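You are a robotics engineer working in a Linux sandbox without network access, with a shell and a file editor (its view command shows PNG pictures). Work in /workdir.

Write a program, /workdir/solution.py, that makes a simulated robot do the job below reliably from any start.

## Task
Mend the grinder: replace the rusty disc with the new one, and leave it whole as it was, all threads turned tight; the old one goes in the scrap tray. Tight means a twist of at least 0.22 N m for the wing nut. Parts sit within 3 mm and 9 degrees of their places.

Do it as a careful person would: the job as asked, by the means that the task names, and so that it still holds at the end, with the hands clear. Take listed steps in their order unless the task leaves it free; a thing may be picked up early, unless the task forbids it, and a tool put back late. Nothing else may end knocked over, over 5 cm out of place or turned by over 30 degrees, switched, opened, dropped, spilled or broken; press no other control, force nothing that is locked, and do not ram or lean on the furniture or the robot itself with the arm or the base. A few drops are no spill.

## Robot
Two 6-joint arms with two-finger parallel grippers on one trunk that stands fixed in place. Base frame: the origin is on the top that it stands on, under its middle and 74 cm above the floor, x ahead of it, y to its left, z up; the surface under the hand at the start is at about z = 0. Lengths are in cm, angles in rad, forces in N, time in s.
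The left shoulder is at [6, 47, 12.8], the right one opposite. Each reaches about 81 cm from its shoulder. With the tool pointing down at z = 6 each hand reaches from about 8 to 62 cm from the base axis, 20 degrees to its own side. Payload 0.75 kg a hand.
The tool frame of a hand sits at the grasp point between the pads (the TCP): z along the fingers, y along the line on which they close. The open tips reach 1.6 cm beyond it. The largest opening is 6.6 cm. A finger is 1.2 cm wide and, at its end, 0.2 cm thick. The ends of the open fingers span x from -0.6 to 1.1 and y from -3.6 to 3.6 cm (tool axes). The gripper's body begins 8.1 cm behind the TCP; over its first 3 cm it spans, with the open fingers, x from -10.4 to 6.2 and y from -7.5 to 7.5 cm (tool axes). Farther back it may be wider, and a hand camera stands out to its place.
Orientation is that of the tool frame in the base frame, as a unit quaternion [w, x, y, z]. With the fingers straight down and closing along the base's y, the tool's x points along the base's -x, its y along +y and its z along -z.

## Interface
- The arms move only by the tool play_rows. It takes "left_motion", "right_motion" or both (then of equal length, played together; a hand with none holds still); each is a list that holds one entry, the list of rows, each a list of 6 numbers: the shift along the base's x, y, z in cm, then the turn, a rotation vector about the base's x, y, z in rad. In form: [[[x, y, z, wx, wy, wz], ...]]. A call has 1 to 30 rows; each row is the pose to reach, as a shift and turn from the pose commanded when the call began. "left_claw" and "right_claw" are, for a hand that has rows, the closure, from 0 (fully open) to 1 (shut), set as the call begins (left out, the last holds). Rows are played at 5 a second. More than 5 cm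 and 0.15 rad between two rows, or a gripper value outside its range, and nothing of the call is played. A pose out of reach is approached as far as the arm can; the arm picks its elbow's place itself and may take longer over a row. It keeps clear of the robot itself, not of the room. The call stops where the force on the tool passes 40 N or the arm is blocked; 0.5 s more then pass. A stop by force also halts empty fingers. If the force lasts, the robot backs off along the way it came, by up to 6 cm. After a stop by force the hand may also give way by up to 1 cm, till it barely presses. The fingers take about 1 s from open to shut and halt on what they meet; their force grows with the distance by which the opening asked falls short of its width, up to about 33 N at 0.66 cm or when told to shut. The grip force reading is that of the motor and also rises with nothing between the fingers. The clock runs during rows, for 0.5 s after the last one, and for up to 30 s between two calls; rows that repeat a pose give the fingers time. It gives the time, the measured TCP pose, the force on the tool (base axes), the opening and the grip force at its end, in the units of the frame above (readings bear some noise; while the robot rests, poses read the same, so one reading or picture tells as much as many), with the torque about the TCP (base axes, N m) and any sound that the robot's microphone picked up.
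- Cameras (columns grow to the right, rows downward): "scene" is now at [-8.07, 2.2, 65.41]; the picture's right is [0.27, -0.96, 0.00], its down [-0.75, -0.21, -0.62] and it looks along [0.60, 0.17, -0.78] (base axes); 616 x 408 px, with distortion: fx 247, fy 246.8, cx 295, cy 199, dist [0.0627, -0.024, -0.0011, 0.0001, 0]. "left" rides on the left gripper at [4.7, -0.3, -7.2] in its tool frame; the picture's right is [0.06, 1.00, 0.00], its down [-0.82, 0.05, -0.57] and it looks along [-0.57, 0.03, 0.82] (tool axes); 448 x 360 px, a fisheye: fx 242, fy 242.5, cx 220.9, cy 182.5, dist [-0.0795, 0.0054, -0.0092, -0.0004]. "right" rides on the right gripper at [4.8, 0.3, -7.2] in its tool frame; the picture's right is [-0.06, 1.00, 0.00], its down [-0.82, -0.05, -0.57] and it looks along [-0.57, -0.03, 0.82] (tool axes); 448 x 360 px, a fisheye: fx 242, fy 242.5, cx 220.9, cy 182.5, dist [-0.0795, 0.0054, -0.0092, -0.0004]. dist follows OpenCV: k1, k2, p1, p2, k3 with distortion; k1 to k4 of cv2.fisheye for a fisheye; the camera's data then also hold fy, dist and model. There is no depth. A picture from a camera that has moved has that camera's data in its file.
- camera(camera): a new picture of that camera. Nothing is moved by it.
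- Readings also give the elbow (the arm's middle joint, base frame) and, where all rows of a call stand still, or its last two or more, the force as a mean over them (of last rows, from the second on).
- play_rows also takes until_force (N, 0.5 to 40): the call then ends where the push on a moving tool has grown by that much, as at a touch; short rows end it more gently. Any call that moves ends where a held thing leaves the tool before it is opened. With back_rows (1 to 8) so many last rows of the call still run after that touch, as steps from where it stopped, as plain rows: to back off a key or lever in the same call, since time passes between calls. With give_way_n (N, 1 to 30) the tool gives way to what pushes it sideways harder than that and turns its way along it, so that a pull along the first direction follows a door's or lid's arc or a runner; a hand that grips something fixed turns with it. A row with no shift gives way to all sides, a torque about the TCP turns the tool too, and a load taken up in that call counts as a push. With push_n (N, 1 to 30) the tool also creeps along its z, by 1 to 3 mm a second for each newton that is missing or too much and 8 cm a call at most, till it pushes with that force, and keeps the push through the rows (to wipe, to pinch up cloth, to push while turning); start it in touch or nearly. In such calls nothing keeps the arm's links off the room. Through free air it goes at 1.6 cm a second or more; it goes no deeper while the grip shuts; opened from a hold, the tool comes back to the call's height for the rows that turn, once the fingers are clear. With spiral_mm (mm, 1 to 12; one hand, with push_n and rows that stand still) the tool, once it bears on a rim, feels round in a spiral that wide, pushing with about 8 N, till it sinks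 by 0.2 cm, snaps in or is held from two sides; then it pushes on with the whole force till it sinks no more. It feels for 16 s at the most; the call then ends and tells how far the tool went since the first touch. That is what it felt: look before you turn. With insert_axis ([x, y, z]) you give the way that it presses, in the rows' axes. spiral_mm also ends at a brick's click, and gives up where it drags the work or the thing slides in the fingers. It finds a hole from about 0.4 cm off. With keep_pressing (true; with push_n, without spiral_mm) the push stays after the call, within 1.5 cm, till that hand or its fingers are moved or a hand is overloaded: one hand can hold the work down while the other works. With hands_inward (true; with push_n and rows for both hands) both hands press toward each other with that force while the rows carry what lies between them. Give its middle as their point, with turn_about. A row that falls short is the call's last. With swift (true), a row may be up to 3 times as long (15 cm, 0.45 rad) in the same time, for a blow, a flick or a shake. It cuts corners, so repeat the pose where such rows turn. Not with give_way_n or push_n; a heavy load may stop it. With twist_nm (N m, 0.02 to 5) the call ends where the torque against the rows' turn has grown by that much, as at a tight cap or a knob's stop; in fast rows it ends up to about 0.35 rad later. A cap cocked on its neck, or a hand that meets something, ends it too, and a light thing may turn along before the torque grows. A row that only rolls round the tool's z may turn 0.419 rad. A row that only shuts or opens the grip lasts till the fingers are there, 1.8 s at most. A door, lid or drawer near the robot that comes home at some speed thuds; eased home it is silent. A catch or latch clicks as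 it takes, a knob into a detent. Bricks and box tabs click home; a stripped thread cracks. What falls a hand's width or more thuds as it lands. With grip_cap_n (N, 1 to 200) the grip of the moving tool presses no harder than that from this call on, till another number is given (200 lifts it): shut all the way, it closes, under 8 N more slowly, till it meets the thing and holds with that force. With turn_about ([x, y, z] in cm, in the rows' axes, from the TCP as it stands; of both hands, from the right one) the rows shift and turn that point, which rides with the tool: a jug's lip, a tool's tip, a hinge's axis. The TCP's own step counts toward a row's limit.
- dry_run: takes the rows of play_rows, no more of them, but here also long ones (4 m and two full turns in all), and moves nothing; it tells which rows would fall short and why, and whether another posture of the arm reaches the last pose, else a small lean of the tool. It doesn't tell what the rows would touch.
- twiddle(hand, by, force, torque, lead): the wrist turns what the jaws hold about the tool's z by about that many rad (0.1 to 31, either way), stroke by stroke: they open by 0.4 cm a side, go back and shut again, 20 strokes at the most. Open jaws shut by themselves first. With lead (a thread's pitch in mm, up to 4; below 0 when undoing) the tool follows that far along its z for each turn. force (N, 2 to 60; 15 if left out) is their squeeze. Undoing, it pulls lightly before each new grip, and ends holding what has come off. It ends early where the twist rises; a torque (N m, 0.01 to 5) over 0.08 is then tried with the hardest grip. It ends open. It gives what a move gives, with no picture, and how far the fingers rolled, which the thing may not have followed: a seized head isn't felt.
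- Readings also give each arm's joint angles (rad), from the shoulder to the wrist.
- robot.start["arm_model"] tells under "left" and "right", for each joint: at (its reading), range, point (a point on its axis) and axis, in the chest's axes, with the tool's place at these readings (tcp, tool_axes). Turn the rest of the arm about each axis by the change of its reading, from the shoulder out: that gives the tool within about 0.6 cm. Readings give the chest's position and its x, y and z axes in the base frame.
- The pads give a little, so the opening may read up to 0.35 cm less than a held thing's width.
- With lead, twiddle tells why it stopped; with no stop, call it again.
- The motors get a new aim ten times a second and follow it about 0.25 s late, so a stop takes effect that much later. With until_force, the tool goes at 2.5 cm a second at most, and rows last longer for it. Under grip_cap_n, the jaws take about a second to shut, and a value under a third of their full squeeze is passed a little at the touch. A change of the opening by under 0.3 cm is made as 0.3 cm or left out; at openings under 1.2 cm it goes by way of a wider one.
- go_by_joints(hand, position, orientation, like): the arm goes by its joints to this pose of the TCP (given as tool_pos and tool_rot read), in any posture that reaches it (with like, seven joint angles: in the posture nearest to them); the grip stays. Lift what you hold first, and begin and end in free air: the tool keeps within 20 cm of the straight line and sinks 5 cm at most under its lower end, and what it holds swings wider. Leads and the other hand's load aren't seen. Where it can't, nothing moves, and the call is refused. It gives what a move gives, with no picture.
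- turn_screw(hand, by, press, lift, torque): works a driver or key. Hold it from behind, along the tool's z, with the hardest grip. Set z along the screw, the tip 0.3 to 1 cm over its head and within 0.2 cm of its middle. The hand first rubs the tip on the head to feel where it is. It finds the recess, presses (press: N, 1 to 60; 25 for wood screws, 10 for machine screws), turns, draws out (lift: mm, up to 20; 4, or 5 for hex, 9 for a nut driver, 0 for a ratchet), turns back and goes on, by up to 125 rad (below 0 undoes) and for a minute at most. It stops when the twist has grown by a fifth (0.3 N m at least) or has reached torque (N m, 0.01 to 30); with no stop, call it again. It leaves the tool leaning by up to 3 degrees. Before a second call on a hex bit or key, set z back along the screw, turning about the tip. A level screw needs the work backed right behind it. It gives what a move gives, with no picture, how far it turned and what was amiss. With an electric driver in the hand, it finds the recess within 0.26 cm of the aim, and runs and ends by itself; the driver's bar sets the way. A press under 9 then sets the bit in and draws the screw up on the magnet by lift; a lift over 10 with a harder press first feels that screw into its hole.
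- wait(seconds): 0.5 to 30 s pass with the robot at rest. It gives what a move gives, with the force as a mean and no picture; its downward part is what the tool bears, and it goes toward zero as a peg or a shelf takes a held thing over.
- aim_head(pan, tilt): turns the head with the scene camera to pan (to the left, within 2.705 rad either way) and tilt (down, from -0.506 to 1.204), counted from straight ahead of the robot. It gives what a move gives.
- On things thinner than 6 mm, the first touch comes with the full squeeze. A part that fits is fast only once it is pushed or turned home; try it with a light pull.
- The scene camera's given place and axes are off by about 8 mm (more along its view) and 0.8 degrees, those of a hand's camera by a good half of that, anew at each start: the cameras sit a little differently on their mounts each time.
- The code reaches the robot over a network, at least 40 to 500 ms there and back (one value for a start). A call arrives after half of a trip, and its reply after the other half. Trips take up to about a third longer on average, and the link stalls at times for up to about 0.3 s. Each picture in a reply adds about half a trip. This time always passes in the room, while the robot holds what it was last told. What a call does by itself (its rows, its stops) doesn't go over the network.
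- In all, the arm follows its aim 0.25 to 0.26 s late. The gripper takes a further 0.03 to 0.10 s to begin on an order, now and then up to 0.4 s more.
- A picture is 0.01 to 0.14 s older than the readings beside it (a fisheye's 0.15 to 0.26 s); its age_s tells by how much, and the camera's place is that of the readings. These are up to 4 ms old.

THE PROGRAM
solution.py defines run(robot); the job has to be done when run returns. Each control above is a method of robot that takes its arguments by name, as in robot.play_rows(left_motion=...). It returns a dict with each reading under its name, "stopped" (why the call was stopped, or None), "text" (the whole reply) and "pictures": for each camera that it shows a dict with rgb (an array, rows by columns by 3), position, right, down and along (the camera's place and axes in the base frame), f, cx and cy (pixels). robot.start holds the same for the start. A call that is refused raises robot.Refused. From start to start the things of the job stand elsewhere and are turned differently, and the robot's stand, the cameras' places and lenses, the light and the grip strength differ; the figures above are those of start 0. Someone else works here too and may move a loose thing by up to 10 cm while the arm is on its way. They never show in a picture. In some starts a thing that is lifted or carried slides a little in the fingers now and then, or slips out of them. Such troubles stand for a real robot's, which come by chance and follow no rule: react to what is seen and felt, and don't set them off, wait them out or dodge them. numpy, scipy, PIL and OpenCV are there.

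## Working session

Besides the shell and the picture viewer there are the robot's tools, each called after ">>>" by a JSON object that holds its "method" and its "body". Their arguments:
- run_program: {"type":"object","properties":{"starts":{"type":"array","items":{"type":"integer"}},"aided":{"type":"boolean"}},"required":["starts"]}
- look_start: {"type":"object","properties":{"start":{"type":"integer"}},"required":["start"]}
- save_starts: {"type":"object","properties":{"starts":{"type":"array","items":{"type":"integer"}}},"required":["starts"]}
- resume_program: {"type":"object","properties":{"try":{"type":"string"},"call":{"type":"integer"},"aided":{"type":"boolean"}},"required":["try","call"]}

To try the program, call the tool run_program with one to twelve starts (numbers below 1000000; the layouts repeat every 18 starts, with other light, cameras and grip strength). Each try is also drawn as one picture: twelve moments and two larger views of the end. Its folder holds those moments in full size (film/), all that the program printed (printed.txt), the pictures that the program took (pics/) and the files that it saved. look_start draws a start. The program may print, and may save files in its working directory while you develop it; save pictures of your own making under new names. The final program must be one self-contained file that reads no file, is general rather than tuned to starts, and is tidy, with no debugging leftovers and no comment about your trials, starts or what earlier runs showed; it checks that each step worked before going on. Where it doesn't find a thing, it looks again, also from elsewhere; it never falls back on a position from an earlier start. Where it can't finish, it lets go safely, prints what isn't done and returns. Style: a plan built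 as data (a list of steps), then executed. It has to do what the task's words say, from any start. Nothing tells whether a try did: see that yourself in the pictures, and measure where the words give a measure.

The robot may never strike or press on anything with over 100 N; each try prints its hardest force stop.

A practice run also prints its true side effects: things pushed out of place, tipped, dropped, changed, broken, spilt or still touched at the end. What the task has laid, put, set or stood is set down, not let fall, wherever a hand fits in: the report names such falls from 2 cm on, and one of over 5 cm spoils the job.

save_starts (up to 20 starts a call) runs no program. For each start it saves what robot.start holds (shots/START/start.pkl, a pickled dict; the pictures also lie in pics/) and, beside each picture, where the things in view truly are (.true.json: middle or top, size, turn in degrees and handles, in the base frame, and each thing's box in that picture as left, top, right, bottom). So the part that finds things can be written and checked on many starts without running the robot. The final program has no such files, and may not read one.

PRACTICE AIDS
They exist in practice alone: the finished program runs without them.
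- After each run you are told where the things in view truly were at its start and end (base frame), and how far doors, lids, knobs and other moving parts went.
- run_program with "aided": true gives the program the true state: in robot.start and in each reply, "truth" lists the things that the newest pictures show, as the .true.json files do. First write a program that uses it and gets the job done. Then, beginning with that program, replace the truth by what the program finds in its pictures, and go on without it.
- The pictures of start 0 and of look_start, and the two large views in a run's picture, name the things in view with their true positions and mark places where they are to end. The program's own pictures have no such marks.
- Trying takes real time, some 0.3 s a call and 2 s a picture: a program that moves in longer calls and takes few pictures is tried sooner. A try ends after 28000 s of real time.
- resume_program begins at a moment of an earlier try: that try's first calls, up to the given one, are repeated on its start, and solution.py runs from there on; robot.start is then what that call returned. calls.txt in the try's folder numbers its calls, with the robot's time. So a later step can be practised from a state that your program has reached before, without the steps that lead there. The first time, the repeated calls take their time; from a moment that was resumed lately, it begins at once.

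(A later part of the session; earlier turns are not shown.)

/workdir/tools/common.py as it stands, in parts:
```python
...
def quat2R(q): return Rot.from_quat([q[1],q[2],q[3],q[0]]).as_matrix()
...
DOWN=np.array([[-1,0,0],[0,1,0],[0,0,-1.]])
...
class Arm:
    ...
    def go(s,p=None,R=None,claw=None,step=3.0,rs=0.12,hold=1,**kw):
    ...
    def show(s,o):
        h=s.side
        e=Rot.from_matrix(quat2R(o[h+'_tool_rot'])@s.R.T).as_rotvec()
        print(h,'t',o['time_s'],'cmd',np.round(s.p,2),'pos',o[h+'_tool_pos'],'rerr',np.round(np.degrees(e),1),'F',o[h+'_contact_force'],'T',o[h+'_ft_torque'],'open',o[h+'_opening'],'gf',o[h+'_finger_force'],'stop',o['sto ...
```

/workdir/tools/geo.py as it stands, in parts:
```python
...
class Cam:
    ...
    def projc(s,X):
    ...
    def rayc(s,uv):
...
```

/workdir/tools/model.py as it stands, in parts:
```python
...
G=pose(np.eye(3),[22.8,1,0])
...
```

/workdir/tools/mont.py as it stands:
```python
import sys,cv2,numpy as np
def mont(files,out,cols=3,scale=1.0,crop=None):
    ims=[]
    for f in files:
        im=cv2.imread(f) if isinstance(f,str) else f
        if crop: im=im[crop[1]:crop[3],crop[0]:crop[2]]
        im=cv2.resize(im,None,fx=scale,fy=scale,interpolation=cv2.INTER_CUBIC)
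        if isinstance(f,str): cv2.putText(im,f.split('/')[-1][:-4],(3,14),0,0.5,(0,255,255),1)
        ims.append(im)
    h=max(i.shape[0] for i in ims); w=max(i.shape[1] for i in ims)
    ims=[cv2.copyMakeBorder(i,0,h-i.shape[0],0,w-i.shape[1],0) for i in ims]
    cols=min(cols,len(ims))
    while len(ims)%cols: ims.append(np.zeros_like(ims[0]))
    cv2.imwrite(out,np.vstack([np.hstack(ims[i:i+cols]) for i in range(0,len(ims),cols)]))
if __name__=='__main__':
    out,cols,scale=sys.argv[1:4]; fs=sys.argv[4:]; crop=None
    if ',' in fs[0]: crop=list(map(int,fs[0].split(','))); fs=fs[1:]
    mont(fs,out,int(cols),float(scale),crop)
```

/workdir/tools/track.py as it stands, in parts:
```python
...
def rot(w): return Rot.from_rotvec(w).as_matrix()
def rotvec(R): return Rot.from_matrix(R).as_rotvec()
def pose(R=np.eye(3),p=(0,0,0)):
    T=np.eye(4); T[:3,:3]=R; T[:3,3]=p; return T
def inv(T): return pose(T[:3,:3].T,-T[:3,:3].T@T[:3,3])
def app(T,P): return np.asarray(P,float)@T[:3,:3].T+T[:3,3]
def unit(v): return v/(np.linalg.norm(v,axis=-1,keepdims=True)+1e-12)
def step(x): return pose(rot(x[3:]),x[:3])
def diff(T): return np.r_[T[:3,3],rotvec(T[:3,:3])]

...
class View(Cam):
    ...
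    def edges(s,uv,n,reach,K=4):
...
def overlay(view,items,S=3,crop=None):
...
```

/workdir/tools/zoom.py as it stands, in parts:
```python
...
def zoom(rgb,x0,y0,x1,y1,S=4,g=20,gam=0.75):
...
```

```bash
cd /workdir; cat > tools/t3.py <<'EOF'
import sys,pickle,time; sys.path.insert(0,'/workdir/tools')
from model import *; from common import quat2R
from scipy.optimize import least_squares
np.set_printoptions(precision=2,suppress=True,linewidth=200)
poses=pickle.load(open('/workdir/view/poses004.pkl','rb'))
def fk(m,q,chest):
    T=np.eye(4); ax=[]
    for i in (0,1,3,4,5,6):
        a=unit(np.array(m['axis'][i])); p=np.array(m['point'][i])+chest
        ax.append((T[:3,:3]@a,app(T,p)))
        R=rot(a*(q[i]-m['at'][i])); T=T@pose(R,p-R@p)
    u,_,v=np.linalg.svd(np.array(m['tool_axes']).T)
    return T@pose(u@v,np.array(m['tcp'])+chest),ax
for s in (0,1):
    D=pickle.load(open(f'/workdir/runs/004_start{s}/log.pkl','rb')); d=D['log']
    for side in ('right','left'):
        m=D['start']['arm_model'][side]; chest=np.array(D['start']['chest position']); rows=[]
        for (ss,i,T,sc,H,piv) in poses:
            if ss!=s or d[i]['side']!=side: continue
            r=d[i]['read']; Tr=pose(quat2R(r[side+'_tool_rot']),r[side+'_tool_pos']); Tf,ax=fk(m,r[side+'_joint angles'],chest)
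            v=Cam(d[i]['pic']); Cr=pose(v.R,v.p); C=G@inv(T)
            rows.append((i,Tr,Cr,C,ax,H,piv,T,r))
            if s==0 and side=='right': print(i,'fk-read',diff(inv(Tr)@Tf)*[1,1,1,57,57,57],'cam in tool',(inv(Tr)@Cr)[:3,3],'err',C[:3,3]-Cr[:3,3],np.degrees(rotvec(C[:3,:3]@Cr[:3,:3].T)),np.sqrt(np.diag(np.linalg.inv(H)))*[1,1,1,57,57,57])
        def pred(x,row):
            i,Tr,Cr,C,ax,H,piv,T,r=row; E=np.eye(4)
            for k,(a,p) in enumerate(ax):
                R=rot(a*x[k]); E=E@pose(R,p-R@p)
            return step(x[12:18])@E@Cr@step(x[6:12])
        for name,w in (('joints+cam',np.r_[[1/.05]*6,[1/.4]*3,[1/.01]*3,[1e3]*3,[1e4]*3]),('joints+cam+base',np.r_[[1/.05]*6,[1/.4]*3,[1/.01]*3,[1/2]*3,[1/.05]*3])):
            def res(x,raw=False):
                out=[]
                for row in rows:
                    Cp=pred(x,row); C=row[3]; tcp=(inv(row[2])@row[1])[:3,3]
                    out.append(np.r_[app(C,tcp)-app(Cp,tcp),np.degrees(rotvec(C[:3,:3]@Cp[:3,:3].T))])
                out=np.array(out)
                return out if raw else np.r_[(out/[.1,.1,.1,.3,.3,.3]).ravel(),x*w]
            z=least_squares(res,np.zeros(18),loss='soft_l1'); x=z.x; o=res(x,True)
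            print(s,side,name,'dq',np.degrees(x[:6]),'cam',x[6:9],np.degrees(x[9:12]),'base',x[12:15],np.degrees(x[15:]),'rms',np.sqrt((o**2).mean(0)))
        if s==0 and side=='right':
            for row,e in zip(rows,o): print(row[0],e,row[8]['right_mean force'] if 'right_mean force' in row[8] else '',row[8]['right_ft_torque'])
EOF
python3 tools/t3.py
```

```text
0 fk-read [-0.   -0.03 -0.02  0.1  -0.05  0.04] cam in tool [ 4.8   0.31 -7.37] err [ 0.39  0.02 -0.95] [-1.28 -2.08 -1.91] [0.03 0.04 0.03 0.09 0.08 0.07]
1 fk-read [-0.   -0.01  0.02  0.15 -0.11 -0.04] cam in tool [ 4.78  0.3  -7.24] err [ 0.47  0.07 -0.95] [-1.49 -2.61 -1.09] [0.02 0.02 0.01 0.07 0.06 0.05]
2 fk-read [-0.07  0.   -0.02  0.01  0.07 -0.02] cam in tool [ 4.74  0.32 -7.24] err [ 0.62  0.08 -0.5 ] [-0.48 -2.74 -1.03] [0.04 0.05 0.03 0.08 0.12 0.1 ]
3 fk-read [ 0.01 -0.03 -0.03  0.05 -0.02 -0.12] cam in tool [ 4.85  0.26 -7.44] err [ 0.36  0.03 -1.02] [-1.41 -2.17 -1.87] [0.03 0.04 0.03 0.09 0.08 0.06]
4 fk-read [ 0.03  0.   -0.    0.05  0.01 -0.05] cam in tool [ 4.76  0.32 -7.24] err [ 0.75  0.51 -0.61] [-0.82 -2.65 -0.64] [0.03 0.03 0.02 0.08 0.08 0.08]
5 fk-read [ 0.02  0.01  0.05  0.03  0.05 -0.1 ] cam in tool [ 4.73  0.3  -7.2 ] err [ 0.77  0.64 -0.01] [ 0.13 -2.51  0.16] [0.06 0.05 0.05 0.09 0.15 0.14]
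6 fk-read [ 0.02 -0.    0.04 -0.07  0.11 -0.09] cam in tool [ 4.73  0.28 -7.22] err [ 0.39  0.98 -0.51] [-1.42 -2.5  -0.6 ] [0.02 0.03 0.02 0.09 0.06 0.06]
7 fk-read [ 0.03 -0.03 -0.02 -0.06  0.04  0.07] cam in tool [ 4.71  0.33 -7.18] err [ 0.38  0.86 -0.28] [-1.79 -1.72  0.4 ] [0.02 0.02 0.03 0.08 0.06 0.07]
8 fk-read [-0.01  0.02 -0.03 -0.02 -0.03  0.07] cam in tool [ 4.69  0.36 -7.2 ] err [ 0.07  0.74 -0.14] [-2.13 -0.82  1.45] [0.04 0.03 0.04 0.11 0.07 0.1 ]
9 fk-read [-0.   -0.02  0.02 -0.05 -0.04 -0.01] cam in tool [ 4.67  0.3  -7.17] err [-0.12  0.93 -0.37] [-2.9  -1.43  0.19] [0.03 0.02 0.03 0.09 0.07 0.08]
10 fk-read [ 0.   -0.04  0.01 -0.02  0.08 -0.11] cam in tool [ 4.71  0.28 -7.25] err [-0.1   1.06 -0.49] [-1.75 -2.34 -0.75] [0.02 0.03 0.02 0.09 0.06 0.07]
11 fk-read [ 0.04  0.01  0.05 -0.09 -0.04 -0.03] cam in tool [ 4.71  0.29 -7.2 ] err [-0.65  0.73 -0.56] [-1.77 -2.32 -1.45] [0.02 0.02 0.02 0.08 0.06 0.05]
12 fk-read [ 0.01 -0.   -0.01 -0.04 -0.09 -0.1 ] cam in tool [ 4.65  0.25 -7.25] err [-0.72  0.67 -0.61] [-1.95 -2.24 -1.67] [0.02 0.02 0.02 0.08 0.07 0.05]
13 fk-read [-0.02 -0.    0.   -0.01  0.08 -0.02] cam in tool [ 4.74  0.31 -7.23] err [ 0.19  0.9  -0.75] [-0.87 -3.03 -1.1 ] [0.04 0.05 0.03 0.11 0.09 0.08]
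14 fk-read [-0.   -0.02  0.03  0.    0.04 -0.09] cam in tool [ 4.81  0.27 -7.24] err [ 0.53  0.14 -0.97] [-1.07 -2.54 -1.34] [0.05 0.06 0.02 0.1  0.1  0.1 ]
15 fk-read [-0.06  0.03  0.    0.09 -0.02  0.04] cam in tool [ 4.76  0.29 -7.23] err [ 0.12 -0.15 -0.99] [-1.26 -2.6  -1.04] [0.04 0.04 0.02 0.09 0.09 0.09]
16 fk-read [-0.01  0.04 -0.06 -0.1   0.03  0.14] cam in tool [ 4.78  0.25 -7.23] err [-0.35 -0.11 -0.88] [-1.12 -2.66 -1.09] [0.03 0.03 0.02 0.08 0.08 0.08]
17 fk-read [-0.07 -0.02 -0.05  0.03 -0.06  0.  ] cam in tool [ 4.8   0.3  -7.24] err [ 0.54  0.12 -0.95] [-1.08 -2.57 -1.27] [0.05 0.05 0.02 0.1  0.1  0.1 ]
0 right joints+cam dq [ 0.91  0.93 -0.53 -2.91  0.05  1.15] cam [-0.34  0.32  0.56] [ 0.01 -0.22 -0.05] base [0. 0. 0.] [-0. -0.  0.] rms [0.05 0.06 0.07 0.13 0.09 0.07]
0 right joints+cam+base dq [ 0.46  0.3  -0.19 -2.7   0.09  0.95] cam [-0.38  0.27  0.59] [-0.04 -0.12  0.03] base [-0.18  0.1  -0.33] [-0.39 -0.11  0.17] rms [0.03 0.05 0.03 0.08 0.09 0.06]
0 [-0.03 -0.14 -0.02  0.05  0.15  0.01]  [-0.08, 0.05, 0.05]
1 [-0.02  0.04 -0.    0.03 -0.03 -0.  ] [3.41, 9.76, 2.77] [-0.08, 0.03, 0.01]
2 [0.01 0.01 0.04 0.01 0.01 0.01] [0.33, 9.41, 3.23] [-0.1, 0.09, -0.03]
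3 [-0.02 -0.13 -0.03  0.08  0.05 -0.01]  [0.02, -0.06, -0.01]
4 [ 0.    0.   -0.03  0.08 -0.03  0.01] [1.68, 7.06, 2.29] [-0.08, 0.06, 0.01]
5 [ 0.04 -0.   -0.02 -0.05 -0.09  0.07] [-0.6, 4.78, 1.17] [-0.11, 0.06, -0.04]
6 [-0.04  0.01  0.01 -0.01 -0.09  0.02] [-1.39, -4.66, -2.54] [0.09, -0.09, -0.02]
7 [-0.01 -0.01 -0.01  0.01 -0.02  0.05] [1.65, 4.0, 0.7] [-0.09, 0.0, 0.05]
8 [ 0.01  0.   -0.05 -0.1   0.05 -0.06] [2.27, 3.17, 0.07] [-0.06, -0.05, -0.07]
9 [ 0.03  0.02  0.07 -0.1   0.03  0.08] [-2.91, -3.02, -1.25] [0.13, -0.03, -0.08]
10 [-0.    0.03  0.04 -0.02  0.02  0.05] [-2.49, -5.3, -2.71] [0.09, 0.01, 0.01]
11 [ 0.    0.03  0.04 -0.01  0.04 -0.05] [-3.17, -7.69, -3.62] [0.06, -0.09, -0.05]
12 [-0.02 -0.03 -0.02 -0.06  0.01 -0.15]  [0.09, -0.06, -0.03]
13 [-0.05 -0.02 -0.02  0.18 -0.27  0.1 ] [-0.53, -2.09, -3.26] [0.12, -0.01, 0.03]
14 [ 0.04  0.03  0.01  0.01  0.1  -0.02] [-0.95, -7.19, -3.86] [-0.03, 0.03, 0.03]
15 [ 0.01  0.05 -0.01 -0.15  0.05 -0.04] [1.43, 8.62, 2.85] [-0.07, 0.02, 0.01]
16 [ 0.01  0.01 -0.02 -0.09 -0.07 -0.05] [-0.45, -2.23, -1.36] [-0.11, 0.08, 0.04]
17 [0.04 0.02 0.03 0.01 0.07 0.02] [-0.6, -4.17, -2.88] [-0.03, -0.06, -0.03]
0 left joints+cam dq [-0.11  0.64 -0.28  0.22  0.44 -0.02] cam [-0.39  0.17 -0.13] [-0.15  0.62  0.49] base [-0. -0.  0.] [ 0. -0.  0.] rms [0.05 0.03 0.09 0.12 0.11 0.12]
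0 left joints+cam+base dq [-0.32  0.65 -0.01  0.72  0.3  -0.04] cam [-0.39  0.12 -0.08] [-0.11  0.54  0.41] base [0.25 0.06 0.  ] [ 0.09 -0.61 -0.08] rms [0.03 0.03 0.03 0.07 0.06 0.05]
1 right joints+cam dq [ 0.68  1.12 -0.67 -2.87  1.07 -3.  ] cam [-0.44  0.64  0.16] [-0.02  0.08  0.  ] base [0. 0. 0.] [-0.  0.  0.] rms [0.08 0.07 0.1  0.15 0.08 0.08]
1 right joints+cam+base dq [ 0.42  0.34 -0.07 -2.67  0.98 -2.82] cam [-0.43  0.49  0.26] [-0.07  0.08  0.02] base [-0.    0.02 -0.2 ] [-0.39 -0.12  0.42] rms [0.04 0.06 0.06 0.11 0.09 0.08]
1 left joints+cam dq [-0.49 -0.07  0.19  1.37  0.45 -1.51] cam [-0.2   0.2   1.56] [ 0.25 -0.15 -0.  ] base [-0.  0. -0.] [-0. -0.  0.] rms [0.04 0.03 0.04 0.07 0.09 0.06]
1 left joints+cam+base dq [-0.31  0.11  0.    1.44  0.35 -1.43] cam [-0.21  0.21  1.57] [ 0.25 -0.15 -0.01] base [0.15 0.2  0.01] [ 0.12 -0.07  0.1 ] rms [0.02 0.02 0.02 0.06 0.09 0.06]
```

```bash
cd /workdir; python3 - <<'EOF'
import sys,pickle; sys.path.insert(0,'/workdir/tools')
from mont import mont; from zoom import zoom
d=pickle.load(open('/workdir/runs/004_start0/log.pkl','rb'))['log']
mont([zoom(d[i]['pic']['rgb'],0,100,448,360,2,20,0.5) for i in (18,19,20,22)],'/workdir/view/a.png',2,1)
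EOF
```

```text
(no output)
```

View /workdir/view/a.png

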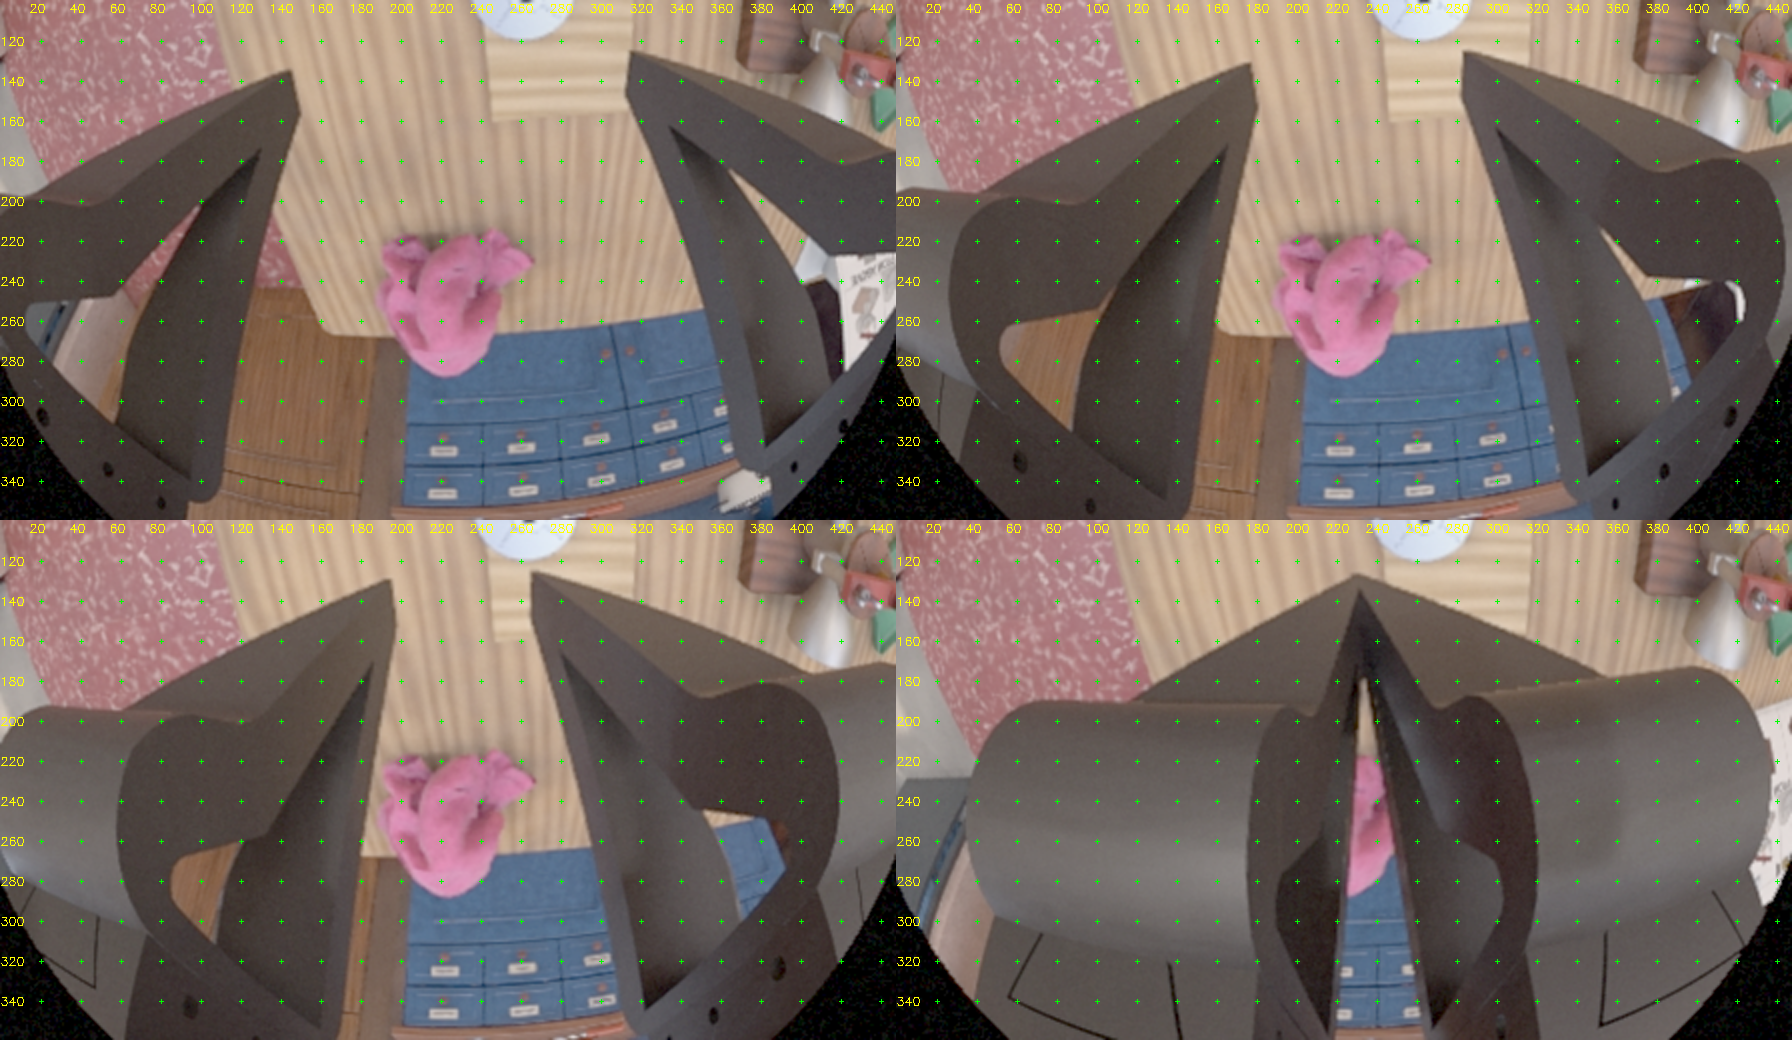

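```bash
cd /workdir; cat > tools/t4.py <<'EOF'
import sys,pickle,time; sys.path.insert(0,'/workdir/tools')
from model import *; from common import quat2R; from mont import mont
from scipy.optimize import least_squares
np.set_printoptions(precision=3,suppress=True,linewidth=200)
mounts={(0,'right'):([-0.38,0.27,0.59],[-0.04,-0.12,0.03]),(0,'left'):([-0.39,0.12,-0.08],[-0.11,0.54,0.41]),(1,'right'):([-0.43,0.49,0.26],[-0.07,0.08,0.02]),(1,'left'):([-0.21,0.21,1.57],[0.25,-0.15,-0.01])}
FP=dict(xa=.48,xb=-.48,yi=0.,yo=.2,Xa=1.3,Yo=2.6,Xb=-1.3,Yi=0.1)
def lines(p,op):
    L=[]
    for sg in (1,-1):
        h=op/2; f=lambda x,y,z:np.array([x,sg*(h+y),z])
        L+=[(f(p['xa'],p['yi'],1.6),f(p['xb'],p['yi'],1.6),0.2,.8,8),(f(p['xa'],p['yo'],1.6),f(p['Xa'],p['Yo'],-2.4),.05,.9,40),(f(p['xb'],p['yi'],1.6),f(p['Xb'],p['Yi'],-2.4),.05,.95,40)]
    P=np.vstack([a+(b-a)*np.linspace(u,w,n)[:,None] for a,b,u,w,n in L]); D=np.vstack([np.tile(unit(b-a),(n,1)) for a,b,u,w,n in L]); return P,D
cams=[]
for s in (0,1):
    d=pickle.load(open(f'/workdir/runs/004_start{s}/log.pkl','rb'))['log']
    for side,i0 in (('right',18),('left',41)):
        Ms=[]
        for l in d:
            if l['side']==side:
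                c=Cam(l['pic']); Ms.append(inv(pose(quat2R(l['read'][side+'_tool_rot']),l['read'][side+'_tool_pos']))@pose(c.R,c.p))
        M=pose(Rot.from_matrix([m[:3,:3] for m in Ms]).mean().as_matrix(),np.median([m[:3,3] for m in Ms],0))
        print(s,side,'given mount',M[:3,3],M[:3,2],np.std([m[:3,3] for m in Ms],0))
        a,b=mounts[s,side]; M=M@step(np.r_[a,np.radians(b)])
        cams.append(dict(M=M,views=[(View(d[i0+k]['pic']),d[i0+k]['read'][side+'_opening']) for k in range(3)]))
        if s==0 and side=='right':
            for nm,uv in (('tipa',[(145,134.5),(177.5,131),(194,129)]),('tipb',[(149.5,155),(181,152),(197.5,150)]),('tipa+',[(314.5,124.7),(283.5,124.7),(265.5,125)])):
                A=[];B=[]
                for (v,op),q in zip(cams[-1]['views'],uv):
                    r=M[:3,:3]@v.rayc(q); Pm=np.eye(3)-np.outer(r,r); A.append(Pm); B.append(Pm@(M[:3,3]+[0,(-1 if '+' in nm else 1)*op/2,0]))
                print(nm,np.linalg.lstsq(np.vstack(A),np.hstack(B),rcond=None)[0])
names=list(FP); x=np.r_[[FP[n] for n in names],np.zeros(24)]
def proj(x,k,v,op):
    P,D=lines(dict(zip(names,x)),op); T=inv(step(x[8+6*k:14+6*k])@cams[k]['M']); uv=v.projc(app(T,P)); return uv,unit(v.projc(app(T,P+.01*D))-uv)[:,::-1]*[1,-1]
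for reach in (25,15,8,4,3,2,2):
    obs=[]
    for k,c in enumerate(cams):
        for v,op in c['views']:
            uv,n=proj(x,k,v,op); off,st=v.edges(uv,n,reach); obs.append((k,v,op,uv+n*off[:,:1],n,st[:,0]))
    def res(x): return np.r_[np.concatenate([np.sum((proj(x,k,v,op)[0]-t)*n,1)*w for k,v,op,t,n,w in obs]),(x[8:].reshape(4,6)*[20,20,.3,400,400,50]).ravel()]
    z=least_squares(res,x,loss='cauchy',f_scale=max(reach/5,.5)); x=z.x; print(reach,np.median(np.abs(z.fun)))
print(dict(zip(names,np.round(x,3).tolist()))); print(x[8:].reshape(4,6)*[1,1,1,57,57,57])
for k,c in enumerate(cams): print((step(x[8+6*k:14+6*k])@c['M'])[:3,3])
ims=[]
for k,j in ((0,0),(0,2),(3,0),(3,2)):
    v,op=cams[k]['views'][j]; im=overlay(v,[],2)
    for p in proj(x,k,v,op)[0]: cv2.circle(im,tuple(np.round(((p+.5)*2-.5)*16).astype(int)),12,(0,255,0),-1,cv2.LINE_AA,4)
    ims.append(im[160:600])
mont(ims,'/workdir/view/a.png',2,1)
EOF
python3 tools/t4.py
```

```text
0 right given mount [ 4.761  0.298 -7.235] [-0.574 -0.034  0.818] [0.047 0.027 0.057]
tipa [ 0.786 -0.036  1.559]
tipb [-0.071  0.014  1.433]
tipa+ [0.873 0.048 1.462]
0 left given mount [ 4.838 -0.279 -7.068] [-0.574  0.034  0.818] [0.065 0.07  0.032]
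1 right given mount [ 4.726  0.275 -7.217] [-0.575 -0.035  0.817] [0.023 0.024 0.045]
1 left given mount [ 4.682 -0.336 -7.089] [-0.575  0.035  0.818] [0.057 0.077 0.019]
25 0.11645848649052504
15 0.09773560098674018
8 0.08814701575937595
4 0.08450413622388335
3 0.08424170242480457
2 0.0841601829915391
2 0.08605206703121619
{'xa': 0.817, 'xb': -0.167, 'yi': 0.003, 'yo': 0.184, 'Xa': 1.624, 'Yo': 1.921, 'Xb': -1.622, 'Yi': 0.408}
[[-0.035 -0.013  0.178  0.149 -0.016  0.492]
 [-0.129 -0.008  0.073 -0.115  0.035 -0.231]
 [ 0.009 -0.003  0.078  0.067  0.009 -0.059]
 [ 0.062  0.035 -0.004 -0.077 -0.027 -0.142]]
[ 4.193 -0.073 -6.729]
[ 4.626 -0.707 -7.131]
[ 4.21  -0.186 -7.21 ]
[ 3.66  -0.462 -5.928]
```

View /workdir/view/a.png

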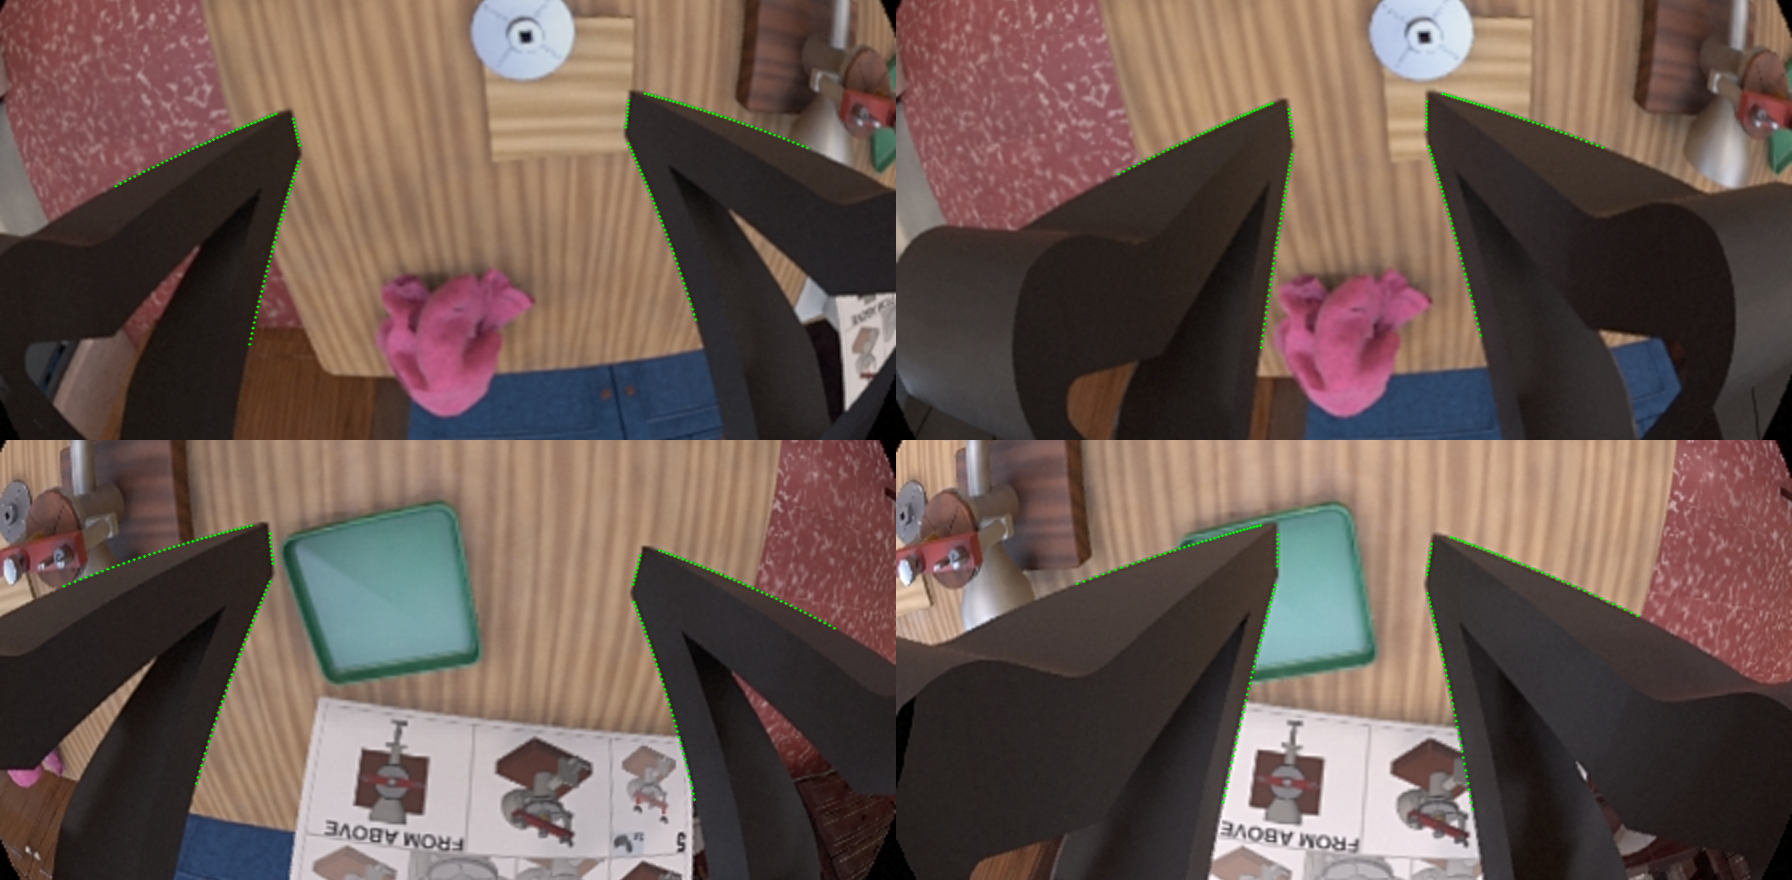

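```bash
cd /workdir; cat tools/common.py > solution.py
cat >> solution.py <<'EOF'
def run(robot):
    L=Arm(robot,'left'); Rr=Arm(robot,'right')
    L.show=Rr.show=lambda o:None
    log=[]
    rng=np.random.default_rng(0)
    def rec(A,tag): log.append(dict(side=A.side,tag=tag,read={k:v for k,v in A.last.items() if k not in('pictures','text')},cmd=(A.p.copy(),A.R.copy())))
    L.go([20,28,25],DOWN)
    for A,sg in ((Rr,1),):
        for c in ([22.8,-5.2*sg,22],[28,-25*sg,9]):
            A.go(c,DOWN,hold=3); rec(A,'far')
            for i in range(30):
                s=[1.0,0.4][i>=15]
                A.go(np.array(c)+rng.normal(size=3)*s*[1,1,.7],Rot.from_rotvec(rng.normal(size=3)*0.04*s).as_matrix()@DOWN,hold=3); rec(A,'rnd')
            A.go(np.array(c)+[0,0,2],DOWN,hold=3); rec(A,'up')
            for i in range(12):
                A.go(A.p-[0,0,.15],hold=2); rec(A,'down')
            for i in range(4):
                A.last=robot.wait(seconds=3); rec(A,'wait')
            for i in range(12):
                A.go(A.p+[0,0,.15],hold=2); rec(A,'upw')
            for i in range(4):
                A.last=robot.wait(seconds=3); rec(A,'wait')
            A.go([22.8,-20*sg,24],DOWN)
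    pickle.dump(dict(log=log,start={k:v for k,v in robot.start.items()}),open('log.pkl','wb'))
EOF
cat > tools/t5.py <<'EOF'
import sys,pickle,time; sys.path.insert(0,'/workdir/tools')
from model import *; from common import quat2R
np.set_printoptions(precision=2,suppress=True,linewidth=200)
def fk(m,q,chest):
    T=np.eye(4); ax=[]
    for k,i in enumerate((0,1,3,4,5,6)):
        a=unit(np.array(m['axis'][i])); p=np.array(m['point'][i])+chest
        ax.append((T[:3,:3]@a,app(T,p)))
        R=rot(a*(q[k]-m['at'][i])); T=T@pose(R,p-R@p)
    u,_,v=np.linalg.svd(np.array(m['tool_axes']).T)
    T=T@pose(u@v,np.array(m['tcp'])+chest)
    return T,np.array([np.r_[np.cross(a,T[:3,3]-p),a] for a,p in ax]).T
for run in sys.argv[1:]:
    D=pickle.load(open(run+'/log.pkl','rb')); chest=np.array(D['start']['chest position']); rows=[]
    for l in D['log']:
        h=l['side']; m=D['start']['arm_model'][h]; r=l['read']; q=np.array(r[h+'_joint angles'])[[0,1,3,4,5,6]]
        T,J=fk(m,q,chest); e=np.r_[l['cmd'][0]-r[h+'_tool_pos'],rotvec(l['cmd'][1]@quat2R(r[h+'_tool_rot']).T)]
        dq=np.linalg.solve(J,e); F=np.r_[np.array(r.get(h+'_mean force',r[h+'_contact_force']))/100,r[h+'_ft_torque']]; tau=J.T@F
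        rows.append((dq,tau))
        if run==sys.argv[1] and (len(rows)<10 or 31<=len(rows)<=64): print(l['tag'],r['time_s'],np.array(r[h+'_tool_pos']),'e',e[:3],'dq',dq*1000//1,'tau',tau)
    dq,tau=map(np.array,zip(*rows))
    for j in range(6):
        for sl in (slice(0,64),slice(64,None)):
            k=np.polyfit(tau[sl,j],dq[sl,j]*1000,1); print(j,'mrad/Nm,off',k,'res',round(np.std(dq[sl,j]*1000-np.polyval(k,tau[sl,j])),2),'range',np.percentile(dq[sl,j]*1000,[2,15,85,98]),end=' | ')
        print()
EOF
```

```text
(no output)
```

>>> {"method": "run_program", "body": {"starts": [0,1]}}

```text
start 0: the program ran to its end; ended at 239 s after 131 calls; force stops 0; side effects: none; picture: runs/005_start0/film.png
truly, at the start (base frame, cm): new disc middle [23.4, -28.4, 1.9], turned 97.0 degrees; brass collar middle [22.8, 1.0, 14.7], turned -90.0 degrees; red yoke middle [22.8, 1.0, 16.8], turned -90.0 degrees; wing nut middle [22.8, 7.2, 17.3], turned -90.0 degrees; wing nut middle [22.8, -5.2, 17.3], turned -90.0 degrees; rusty disc middle [22.8, 1.0, 13.2], turned -90.0 degrees; mill scrap top [28.2, 25.4, 0.4], turned -57.0 degrees; masa grinder middle [20.0, 1.0, 8.6], turned -90.0 degrees; spares board middle [28.9, -25.1, 0.5], turned -88.0 degrees; scrap tray middle [28.2, 25.4, 1.1], turned -57.0 degrees
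truly, at the end (base frame, cm): new disc middle [23.4, -28.4, 1.9], turned 97.0 degrees; brass collar middle [22.8, 1.0, 14.7], turned -90.0 degrees; red yoke middle [22.8, 1.0, 16.8], turned -90.0 degrees; wing nut middle [22.8, 7.2, 17.3], turned -90.0 degrees; wing nut middle [22.8, -5.2, 17.3], turned -90.0 degrees; rusty disc middle [22.8, 1.0, 13.2], turned -90.0 degrees; mill scrap top [28.2, 25.4, 0.4], turned -57.0 degrees; spares board middle [28.9, -25.1, 0.5], turned -88.0 degrees; scrap tray middle [28.2, 25.4, 1.1], turned -57.0 degrees; masa grinder middle [20.0, 1.0, 8.6], turned -90.0 degrees; masa grinder leaflet middle [56.8, 38.2, 13.3], turned -83.0 degrees; pink t-shirt middle [58.6, -37.6, 3.3], its own corners (two of the hem, then the upper outer ends) [[49.3, -39.8, 0.6], [57.9, -41.7, 0.2], [66.4, -44.7, 0.2], [54.7, -28.3, 0.1]], the middle of its top edge [67.5, -34.1, 1.5], 22% lying open

start 1: the program ran to its end; ended at 244 s after 131 calls; force stops 0; side effects: none; picture: runs/005_start1/film.png
truly, at the start (base frame, cm): new disc middle [21.1, -21.4, 1.7], turned -79.0 degrees; brass collar middle [22.8, 1.0, 14.7], turned -90.0 degrees; red yoke middle [22.8, 1.0, 16.8], turned -90.0 degrees; wing nut middle [22.8, 7.2, 17.3], turned -90.0 degrees; wing nut middle [22.8, -5.2, 17.3], turned -90.0 degrees; rusty disc middle [22.8, 1.0, 13.2], turned -90.0 degrees; mill scrap top [33.5, 27.0, 0.4], turned -77.0 degrees; masa grinder middle [20.0, 1.0, 8.6], turned -90.0 degrees; spares board middle [29.0, -27.9, 0.5], turned -83.0 degrees; scrap tray middle [33.5, 27.0, 1.1], turned -77.0 degrees
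truly, at the end (base frame, cm): new disc middle [21.1, -21.4, 1.7], turned -79.0 degrees; brass collar middle [22.8, 1.0, 14.7], turned -90.0 degrees; red yoke middle [22.8, 1.0, 16.8], turned -90.0 degrees; wing nut middle [22.8, 7.2, 17.3], turned -90.0 degrees; wing nut middle [22.8, -5.2, 17.3], turned -90.0 degrees; rusty disc middle [22.8, 1.0, 13.2], turned -90.0 degrees; mill scrap top [33.5, 27.0, 0.4], turned -77.0 degrees; spares board middle [29.0, -27.9, 0.5], turned -83.0 degrees; scrap tray middle [33.5, 27.0, 1.1], turned -77.0 degrees; masa grinder middle [20.0, 1.0, 8.6], turned -90.0 degrees; masa grinder leaflet middle [56.9, 39.7, 13.3], turned -97.0 degrees; pink t-shirt middle [58.6, -37.6, 3.3], its own corners (two of the hem, then the upper outer ends) [[49.3, -39.8, 0.6], [57.9, -41.7, 0.2], [66.4, -44.7, 0.2], [54.7, -28.3, 0.1]], the middle of its top edge [67.5, -34.1, 1.5], 22% lying open
```

```bash
cd /workdir; python3 tools/t5.py runs/005_start0 runs/005_start1
```

```text
far 4.5 [22.64 -5.3  22.35] e [ 0.16  0.1  -0.35] dq [-3.  9. -3. -1. -1. -1.] tau [-0.04 -0.65 -0.71 -0.04 -0.16 -0.04]
rnd 6.0 [22.89 -5.37 22.32] e [0.04 0.04 0.13] dq [-2. -1. -4.  2.  0. -8.] tau [-0.03 -0.36 -1.01  0.04 -0.59 -0.01]
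rnd 7.6 [23.85 -4.45 21.49] e [0.25 0.2  0.02] dq [ -3.  11. -19.  -4.   6.  -3.] tau [-0.09  0.72  1.85  0.05  1.19  0.02]
rnd 9.4 [20.56 -5.36 20.48] e [-0.09 -0.06  0.65] dq [ -2. -14.  -2.   7.   0.  -2.] tau [ 0.1  -0.1  -1.78 -0.05 -1.33 -0.02]
rnd 11.2 [23.13 -4.48 21.93] e [ 0.08  0.32 -0.02] dq [ -2.   7. -11.   6.  -4.  -4.] tau [-0.08  0.64  1.59 -0.08  1.01 -0.01]
rnd 12.8 [23.47 -5.29 21.54] e [ 0.23  0.18 -0.06] dq [ -3.  10. -14.  -3.   3.   0.] tau [-0.01  0.63  1.79  0.09  1.11  0.01]
rnd 14.4 [21.8  -5.34 21.27] e [-0.01 -0.07  0.62] dq [ -1. -15.   0.   0.  -3.   3.] tau [-0.   -0.19 -1.78 -0.05 -1.33  0.01]
rnd 15.9 [22.14 -5.23 21.91] e [ 0.01 -0.1   0.64] dq [ -2. -17.   3.   0.  -6.  -4.] tau [-0.04 -0.16 -1.84  0.02 -1.35  0.04]
rnd 17.7 [24.02 -4.72 22.14] e [0.13 0.3  0.05] dq [ -1.  14. -24.   2.   9.  -1.] tau [ 0.07  0.56  1.7  -0.08  1.13 -0.02]
rnd 53.3 [23.11 -5.23 20.92] e [-0.06 -0.03  0.67] dq [  2. -13.  -4.  -4.   1.   2.] tau [-0.03 -0.18 -1.81 -0.01 -1.34 -0.05]
up 54.9 [22.68 -5.48 24.04] e [ 0.12  0.28 -0.04] dq [ -3.  10. -15.   5.   1.  -6.] tau [ 0.19  0.47  1.58  0.01  1.03 -0.04]
down 56.3 [22.68 -5.47 24.05] e [ 0.12  0.27 -0.2 ] dq [-3.  9. -7.  5. -5. -6.] tau [-0.09  0.14  0.82 -0.06  0.67  0.01]
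down 57.7 [22.73 -5.37 24.02] e [ 0.07  0.17 -0.32] dq [-3.  8. -3.  4. -3. -6.] tau [-0.02 -0.54 -0.42 -0.05  0.01 -0.  ]
down 59.0 [22.74 -5.33 23.87] e [ 0.06  0.13 -0.32] dq [-3.  7. -1.  4. -3. -6.] tau [ 0.11 -0.76 -0.94  0.02 -0.34  0.02]
down 60.4 [22.75 -5.29 23.73] e [ 0.05  0.09 -0.33] dq [-3.  5.  2.  4. -5. -6.] tau [ 0.11 -0.68 -0.88 -0.01 -0.31  0.01]
down 61.8 [22.76 -5.27 23.58] e [ 0.04  0.07 -0.33] dq [-3.  4.  3.  4. -5. -6.] tau [ 0.01 -0.84 -0.92 -0.03 -0.25  0.02]
down 63.2 [22.74 -5.3  23.29] e [ 0.06  0.1  -0.19] dq [-3.  3.  1.  4. -6. -6.] tau [ 0.01 -0.65 -1.08 -0.03 -0.51  0.01]
down 64.6 [22.75 -5.26 23.15] e [ 0.05  0.06 -0.2 ] dq [-3.  3.  1.  3. -4. -6.] tau [ 0.02 -0.66 -0.98 -0.02 -0.38 -0.  ]
down 66.0 [22.77 -5.28 22.88] e [ 0.03  0.08 -0.08] dq [-3.  1.  0.  5. -5. -6.] tau [-0.04 -0.58 -1.19 -0.04 -0.64  0.04]
down 67.3 [22.77 -5.29 22.65] e [0.03 0.09 0.  ] dq [-3.  2. -4.  5. -2. -6.] tau [-0.06 -0.6  -1.06 -0.05 -0.5  -0.02]
down 68.7 [22.79 -5.25 22.62] e [ 0.01  0.05 -0.12] dq [-2.  1.  2.  4. -4. -6.] tau [-0.04 -0.53 -1.02 -0.06 -0.53 -0.  ]
down 70.1 [22.75 -5.28 22.32] e [0.05 0.08 0.03] dq [-3. -1. -1.  4. -4. -6.] tau [ 0.05 -0.26 -1.07 -0.01 -0.68 -0.01]
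down 71.5 [22.78 -5.22 22.19] e [0.02 0.02 0.01] dq [-3. -1.  0.  5. -3. -7.] tau [-0.04 -0.64 -1.14 -0.08 -0.55  0.01]
wait 75.2 [22.75 -5.23 22.16] e [0.05 0.03 0.04] dq [-3. -2.  1.  4. -5. -7.] tau [-0.04 -0.48 -0.95 -0.06 -0.48  0.01]
wait 79.0 [22.74 -5.24 22.13] e [0.06 0.04 0.07] dq [-3. -2. -1.  4. -4. -7.] tau [ 0.02 -0.32 -0.68  0.01 -0.35  0.01]
wait 82.8 [22.75 -5.28 22.11] e [0.05 0.08 0.09] dq [-3.  0. -4.  4. -2. -6.] tau [ 0.02 -0.25 -0.56  0.03 -0.32 -0.  ]
wait 86.6 [22.74 -5.29 22.09] e [0.06 0.09 0.11] dq [-3.  0. -5.  4. -1. -6.] tau [ 0.02 -0.12 -0.39 -0.01 -0.22  0.01]
upw 88.0 [22.72 -5.33 22.1 ] e [0.08 0.13 0.25] dq [ -2.   0. -10.   2.   1.  -6.] tau [0.13 0.39 0.61 0.02 0.2  0.01]
upw 89.3 [22.7  -5.37 22.12] e [0.1  0.17 0.38] dq [ -3.   1. -16.   3.   4.  -6.] tau [-0.01  0.53  0.83 -0.01  0.31 -0.05]
upw 90.7 [22.7  -5.41 22.33] e [0.1  0.21 0.32] dq [ -2.   2. -15.   1.   2.  -5.] tau [ 0.06  0.85  1.35  0.03  0.58 -0.01]
upw 92.1 [22.71 -5.39 22.55] e [0.09 0.19 0.25] dq [ -2.   3. -14.   2.   2.  -6.] tau [ 0.06  0.74  1.52  0.03  0.83 -0.03]
upw 93.5 [22.69 -5.42 22.63] e [0.11 0.22 0.32] dq [ -3.   3. -17.   3.   3.  -6.] tau [-0.02  0.78  1.58  0.01  0.85  0.03]
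upw 94.9 [22.7  -5.42 22.89] e [0.1  0.22 0.21] dq [ -2.   4. -15.   2.   2.  -6.] tau [ 0.1   0.61  1.51 -0.    0.88  0.  ]
upw 96.2 [22.71 -5.43 23.04] e [0.09 0.23 0.21] dq [ -2.   5. -15.   2.   2.  -5.] tau [0.05 0.73 1.59 0.02 0.89 0.  ]
upw 97.6 [22.71 -5.42 23.18] e [0.09 0.22 0.22] dq [ -2.   6. -17.   2.   5.  -5.] tau [0.03 0.69 1.67 0.01 0.95 0.03]
upw 99.0 [22.7  -5.4  23.39] e [0.1  0.2  0.16] dq [ -2.   5. -14.   2.   2.  -6.] tau [-0.15  0.53  1.62 -0.1   1.04 -0.01]
upw 100.4 [22.7  -5.43 23.61] e [0.1  0.23 0.09] dq [ -2.   6. -14.   4.   1.  -6.] tau [ 0.08  0.63  1.66  0.    1.   -0.03]
upw 101.8 [22.72 -5.42 23.82] e [0.08 0.22 0.03] dq [ -2.   7. -13.   3.   1.  -5.] tau [ 0.    0.57  1.74 -0.02  1.13  0.  ]
upw 103.2 [22.69 -5.44 24.02] e [ 0.11  0.24 -0.02] dq [ -2.   8. -12.   3.   0.  -6.] tau [0.2  0.49 1.64 0.06 1.09 0.  ]
wait 106.9 [22.7  -5.4  24.05] e [ 0.1   0.2  -0.05] dq [-2.  6. -9.  3. -2. -6.] tau [-0.05  0.55  1.58 -0.02  1.02  0.01]
wait 110.7 [22.72 -5.38 24.09] e [ 0.08  0.18 -0.09] dq [-2.  6. -8.  2. -1. -5.] tau [0.04 0.45 1.26 0.04 0.82 0.02]
wait 114.5 [22.73 -5.36 24.09] e [ 0.07  0.16 -0.09] dq [-2.  5. -6.  2. -2. -7.] tau [ 0.06  0.27  0.93  0.01  0.63 -0.03]
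wait 118.2 [22.74 -5.35 24.09] e [ 0.06  0.15 -0.09] dq [-2.  5. -5.  2. -2. -7.] tau [ 0.07  0.13  0.69  0.04  0.5  -0.02]
0 mrad/Nm,off [-0.19 -1.6 ] res 1.16 range [-3.33 -2.51 -0.53  1.2 ] | 0 mrad/Nm,off [-2.08  4.86] res 1.96 range [-0.13  3.75  6.61  8.76] | 
1 mrad/Nm,off [7.01 0.43] res 8.54 range [-16.25 -12.64  10.34  14.68] | 1 mrad/Nm,off [-9.4  16.94] res 6.92 range [ 2.91  6.11 24.32 26.83] | 
2 mrad/Nm,off [-4.96 -7.8 ] res 4.73 range [-24.3  -17.51   0.74   3.23] | 2 mrad/Nm,off [ -6.94 -10.84] res 2.49 range [-21.13 -18.6   -2.87  -0.19] | 
3 mrad/Nm,off [-28.42   2.59] res 2.32 range [-3.03 -0.27  5.21  8.15] | 3 mrad/Nm,off [-20.1   -6.67] res 2.5 range [-11.88  -8.3   -4.99  -0.12] | 
4 mrad/Nm,off [2.14 0.86] res 3.97 range [-5.58 -3.88  6.65 10.82] | 4 mrad/Nm,off [ 2.34 -4.97] res 2.91 range [-10.06  -8.65  -1.69   0.11] | 
5 mrad/Nm,off [-6.37 -3.5 ] res 3.16 range [-6.83 -5.78  1.38  3.31] | 5 mrad/Nm,off [5.56 8.59] res 3.73 range [-0.04  4.57 11.12 16.54] | 
0 mrad/Nm,off [ 5.53 -0.93] res 1.78 range [-4.72 -2.35  1.21  3.35] | 0 mrad/Nm,off [-9.86  4.05] res 2.5 range [-0.18  2.37  6.44 10.25] | 
1 mrad/Nm,off [ 7.71 -0.82] res 8.56 range [-17.76 -13.32   9.1   15.86] | 1 mrad/Nm,off [-9.39 17.94] res 6.64 range [ 4.7   7.68 25.44 27.37] | 
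2 mrad/Nm,off [-6.96 -8.57] res 5.68 range [-28.08 -20.53   3.39   8.72] | 2 mrad/Nm,off [ -6.53 -13.31] res 3.05 range [-24.84 -20.57  -5.92  -0.02] | 
3 mrad/Nm,off [-35.56   2.9 ] res 2.67 range [-4.    0.36  7.12  8.16] | 3 mrad/Nm,off [ 5.21 -4.92] res 2.33 range [-10.65  -7.1   -3.04  -0.14] | 
4 mrad/Nm,off [4.66 1.95] res 5.39 range [-10.62  -5.34   8.52  14.68] | 4 mrad/Nm,off [ 3.36 -2.26] res 4.16 range [-12.58  -6.7    1.9    4.71] | 
5 mrad/Nm,off [-36.03  -3.  ] res 3.45 range [-8.75 -5.44  0.86  6.12] | 5 mrad/Nm,off [16.31  5.29] res 3.21 range [-2.09  3.96  8.44 13.38] | 
```

```bash
cd /workdir; cat tools/common.py > solution.py
cat >> solution.py <<'EOF'
def fk(m,q,chest):
    T=np.eye(4); ax=[]
    for k,i in enumerate((0,1,3,4,5,6)):
        a=np.array(m['axis'][i]); a=a/np.linalg.norm(a); p=np.array(m['point'][i])+chest
        ax.append((T[:3,:3]@a,T[:3,:3]@p+T[:3,3]))
        R=Rot.from_rotvec(a*(q[k]-m['at'][i])).as_matrix(); S=np.eye(4); S[:3,:3]=R; S[:3,3]=p-R@p; T=T@S
    t=T[:3,:3]@(np.array(m['tcp'])+chest)+T[:3,3]
    return np.array([np.r_[np.cross(a,t-p),a] for a,p in ax]).T
def run(robot):
    L=Arm(robot,'left'); A=Arm(robot,'right')
    L.show=A.show=lambda o:None
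    np.set_printoptions(precision=2,suppress=True,linewidth=250)
    m=robot.start['arm_model']['right']; chest=np.array(robot.start['chest position'])
    L.go([20,28,25],DOWN)
    def err(p,R):
        o=A.last; return np.r_[p-o['right_tool_pos'],Rot.from_matrix(R@quat2R(o['right_tool_rot']).T).as_rotvec()]
    def nudge(d,hold=2): A.go(A.p+d[:3],Rot.from_rotvec(d[3:]).as_matrix()@A.R,hold=hold)
    for mode in ('plain','half','dither'):
        rng=np.random.default_rng(0); print(mode)
        for c in ([22.8,-5.2,22],[22.8,1,22.5],[28,-25,9]):
          for i in range(2):
            p=np.array(c)+rng.normal(size=3)*.5; R=Rot.from_rotvec(rng.normal(size=3)*0.04).as_matrix()@DOWN
            A.go(p+rng.normal(size=3)*[2,2,0]+[0,0,2],R,hold=0)
            A.go(p,R,hold=2); out=[]
            for k in range(7):
                e=err(p,R); out.append('%3.0f %3.0f %3.0f %2.0f'%(*(e[:3]*100),np.degrees(np.linalg.norm(e[3:]))*10))
                if mode=='plain': nudge(e)
                elif mode=='half': nudge(e*.6,4)
                else:
                    J=fk(m,np.array(A.last['right_joint angles'])[[0,1,3,4,5,6]],chest); amp=J@(np.array([4,16,-14,6,8,6])*1e-3)
                    d=e*(0 if k==0 else 0.9)
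                    rows=[list(map(float,d+amp*a)) for a in (1.3,1.3,-1.2,-1.2,1.05,1.05,-.9,-.9,.7,.7,-.5,-.5,0,0)]
                    A.last=robot.play_rows(right_motion=[rows]); A.p=A.p+d[:3]; A.R=Rot.from_rotvec(d[3:]).as_matrix()@A.R
            print(' | '.join(out))
        A.go([22.8,-20,24],DOWN)
EOF
```

```text
(no output)
```

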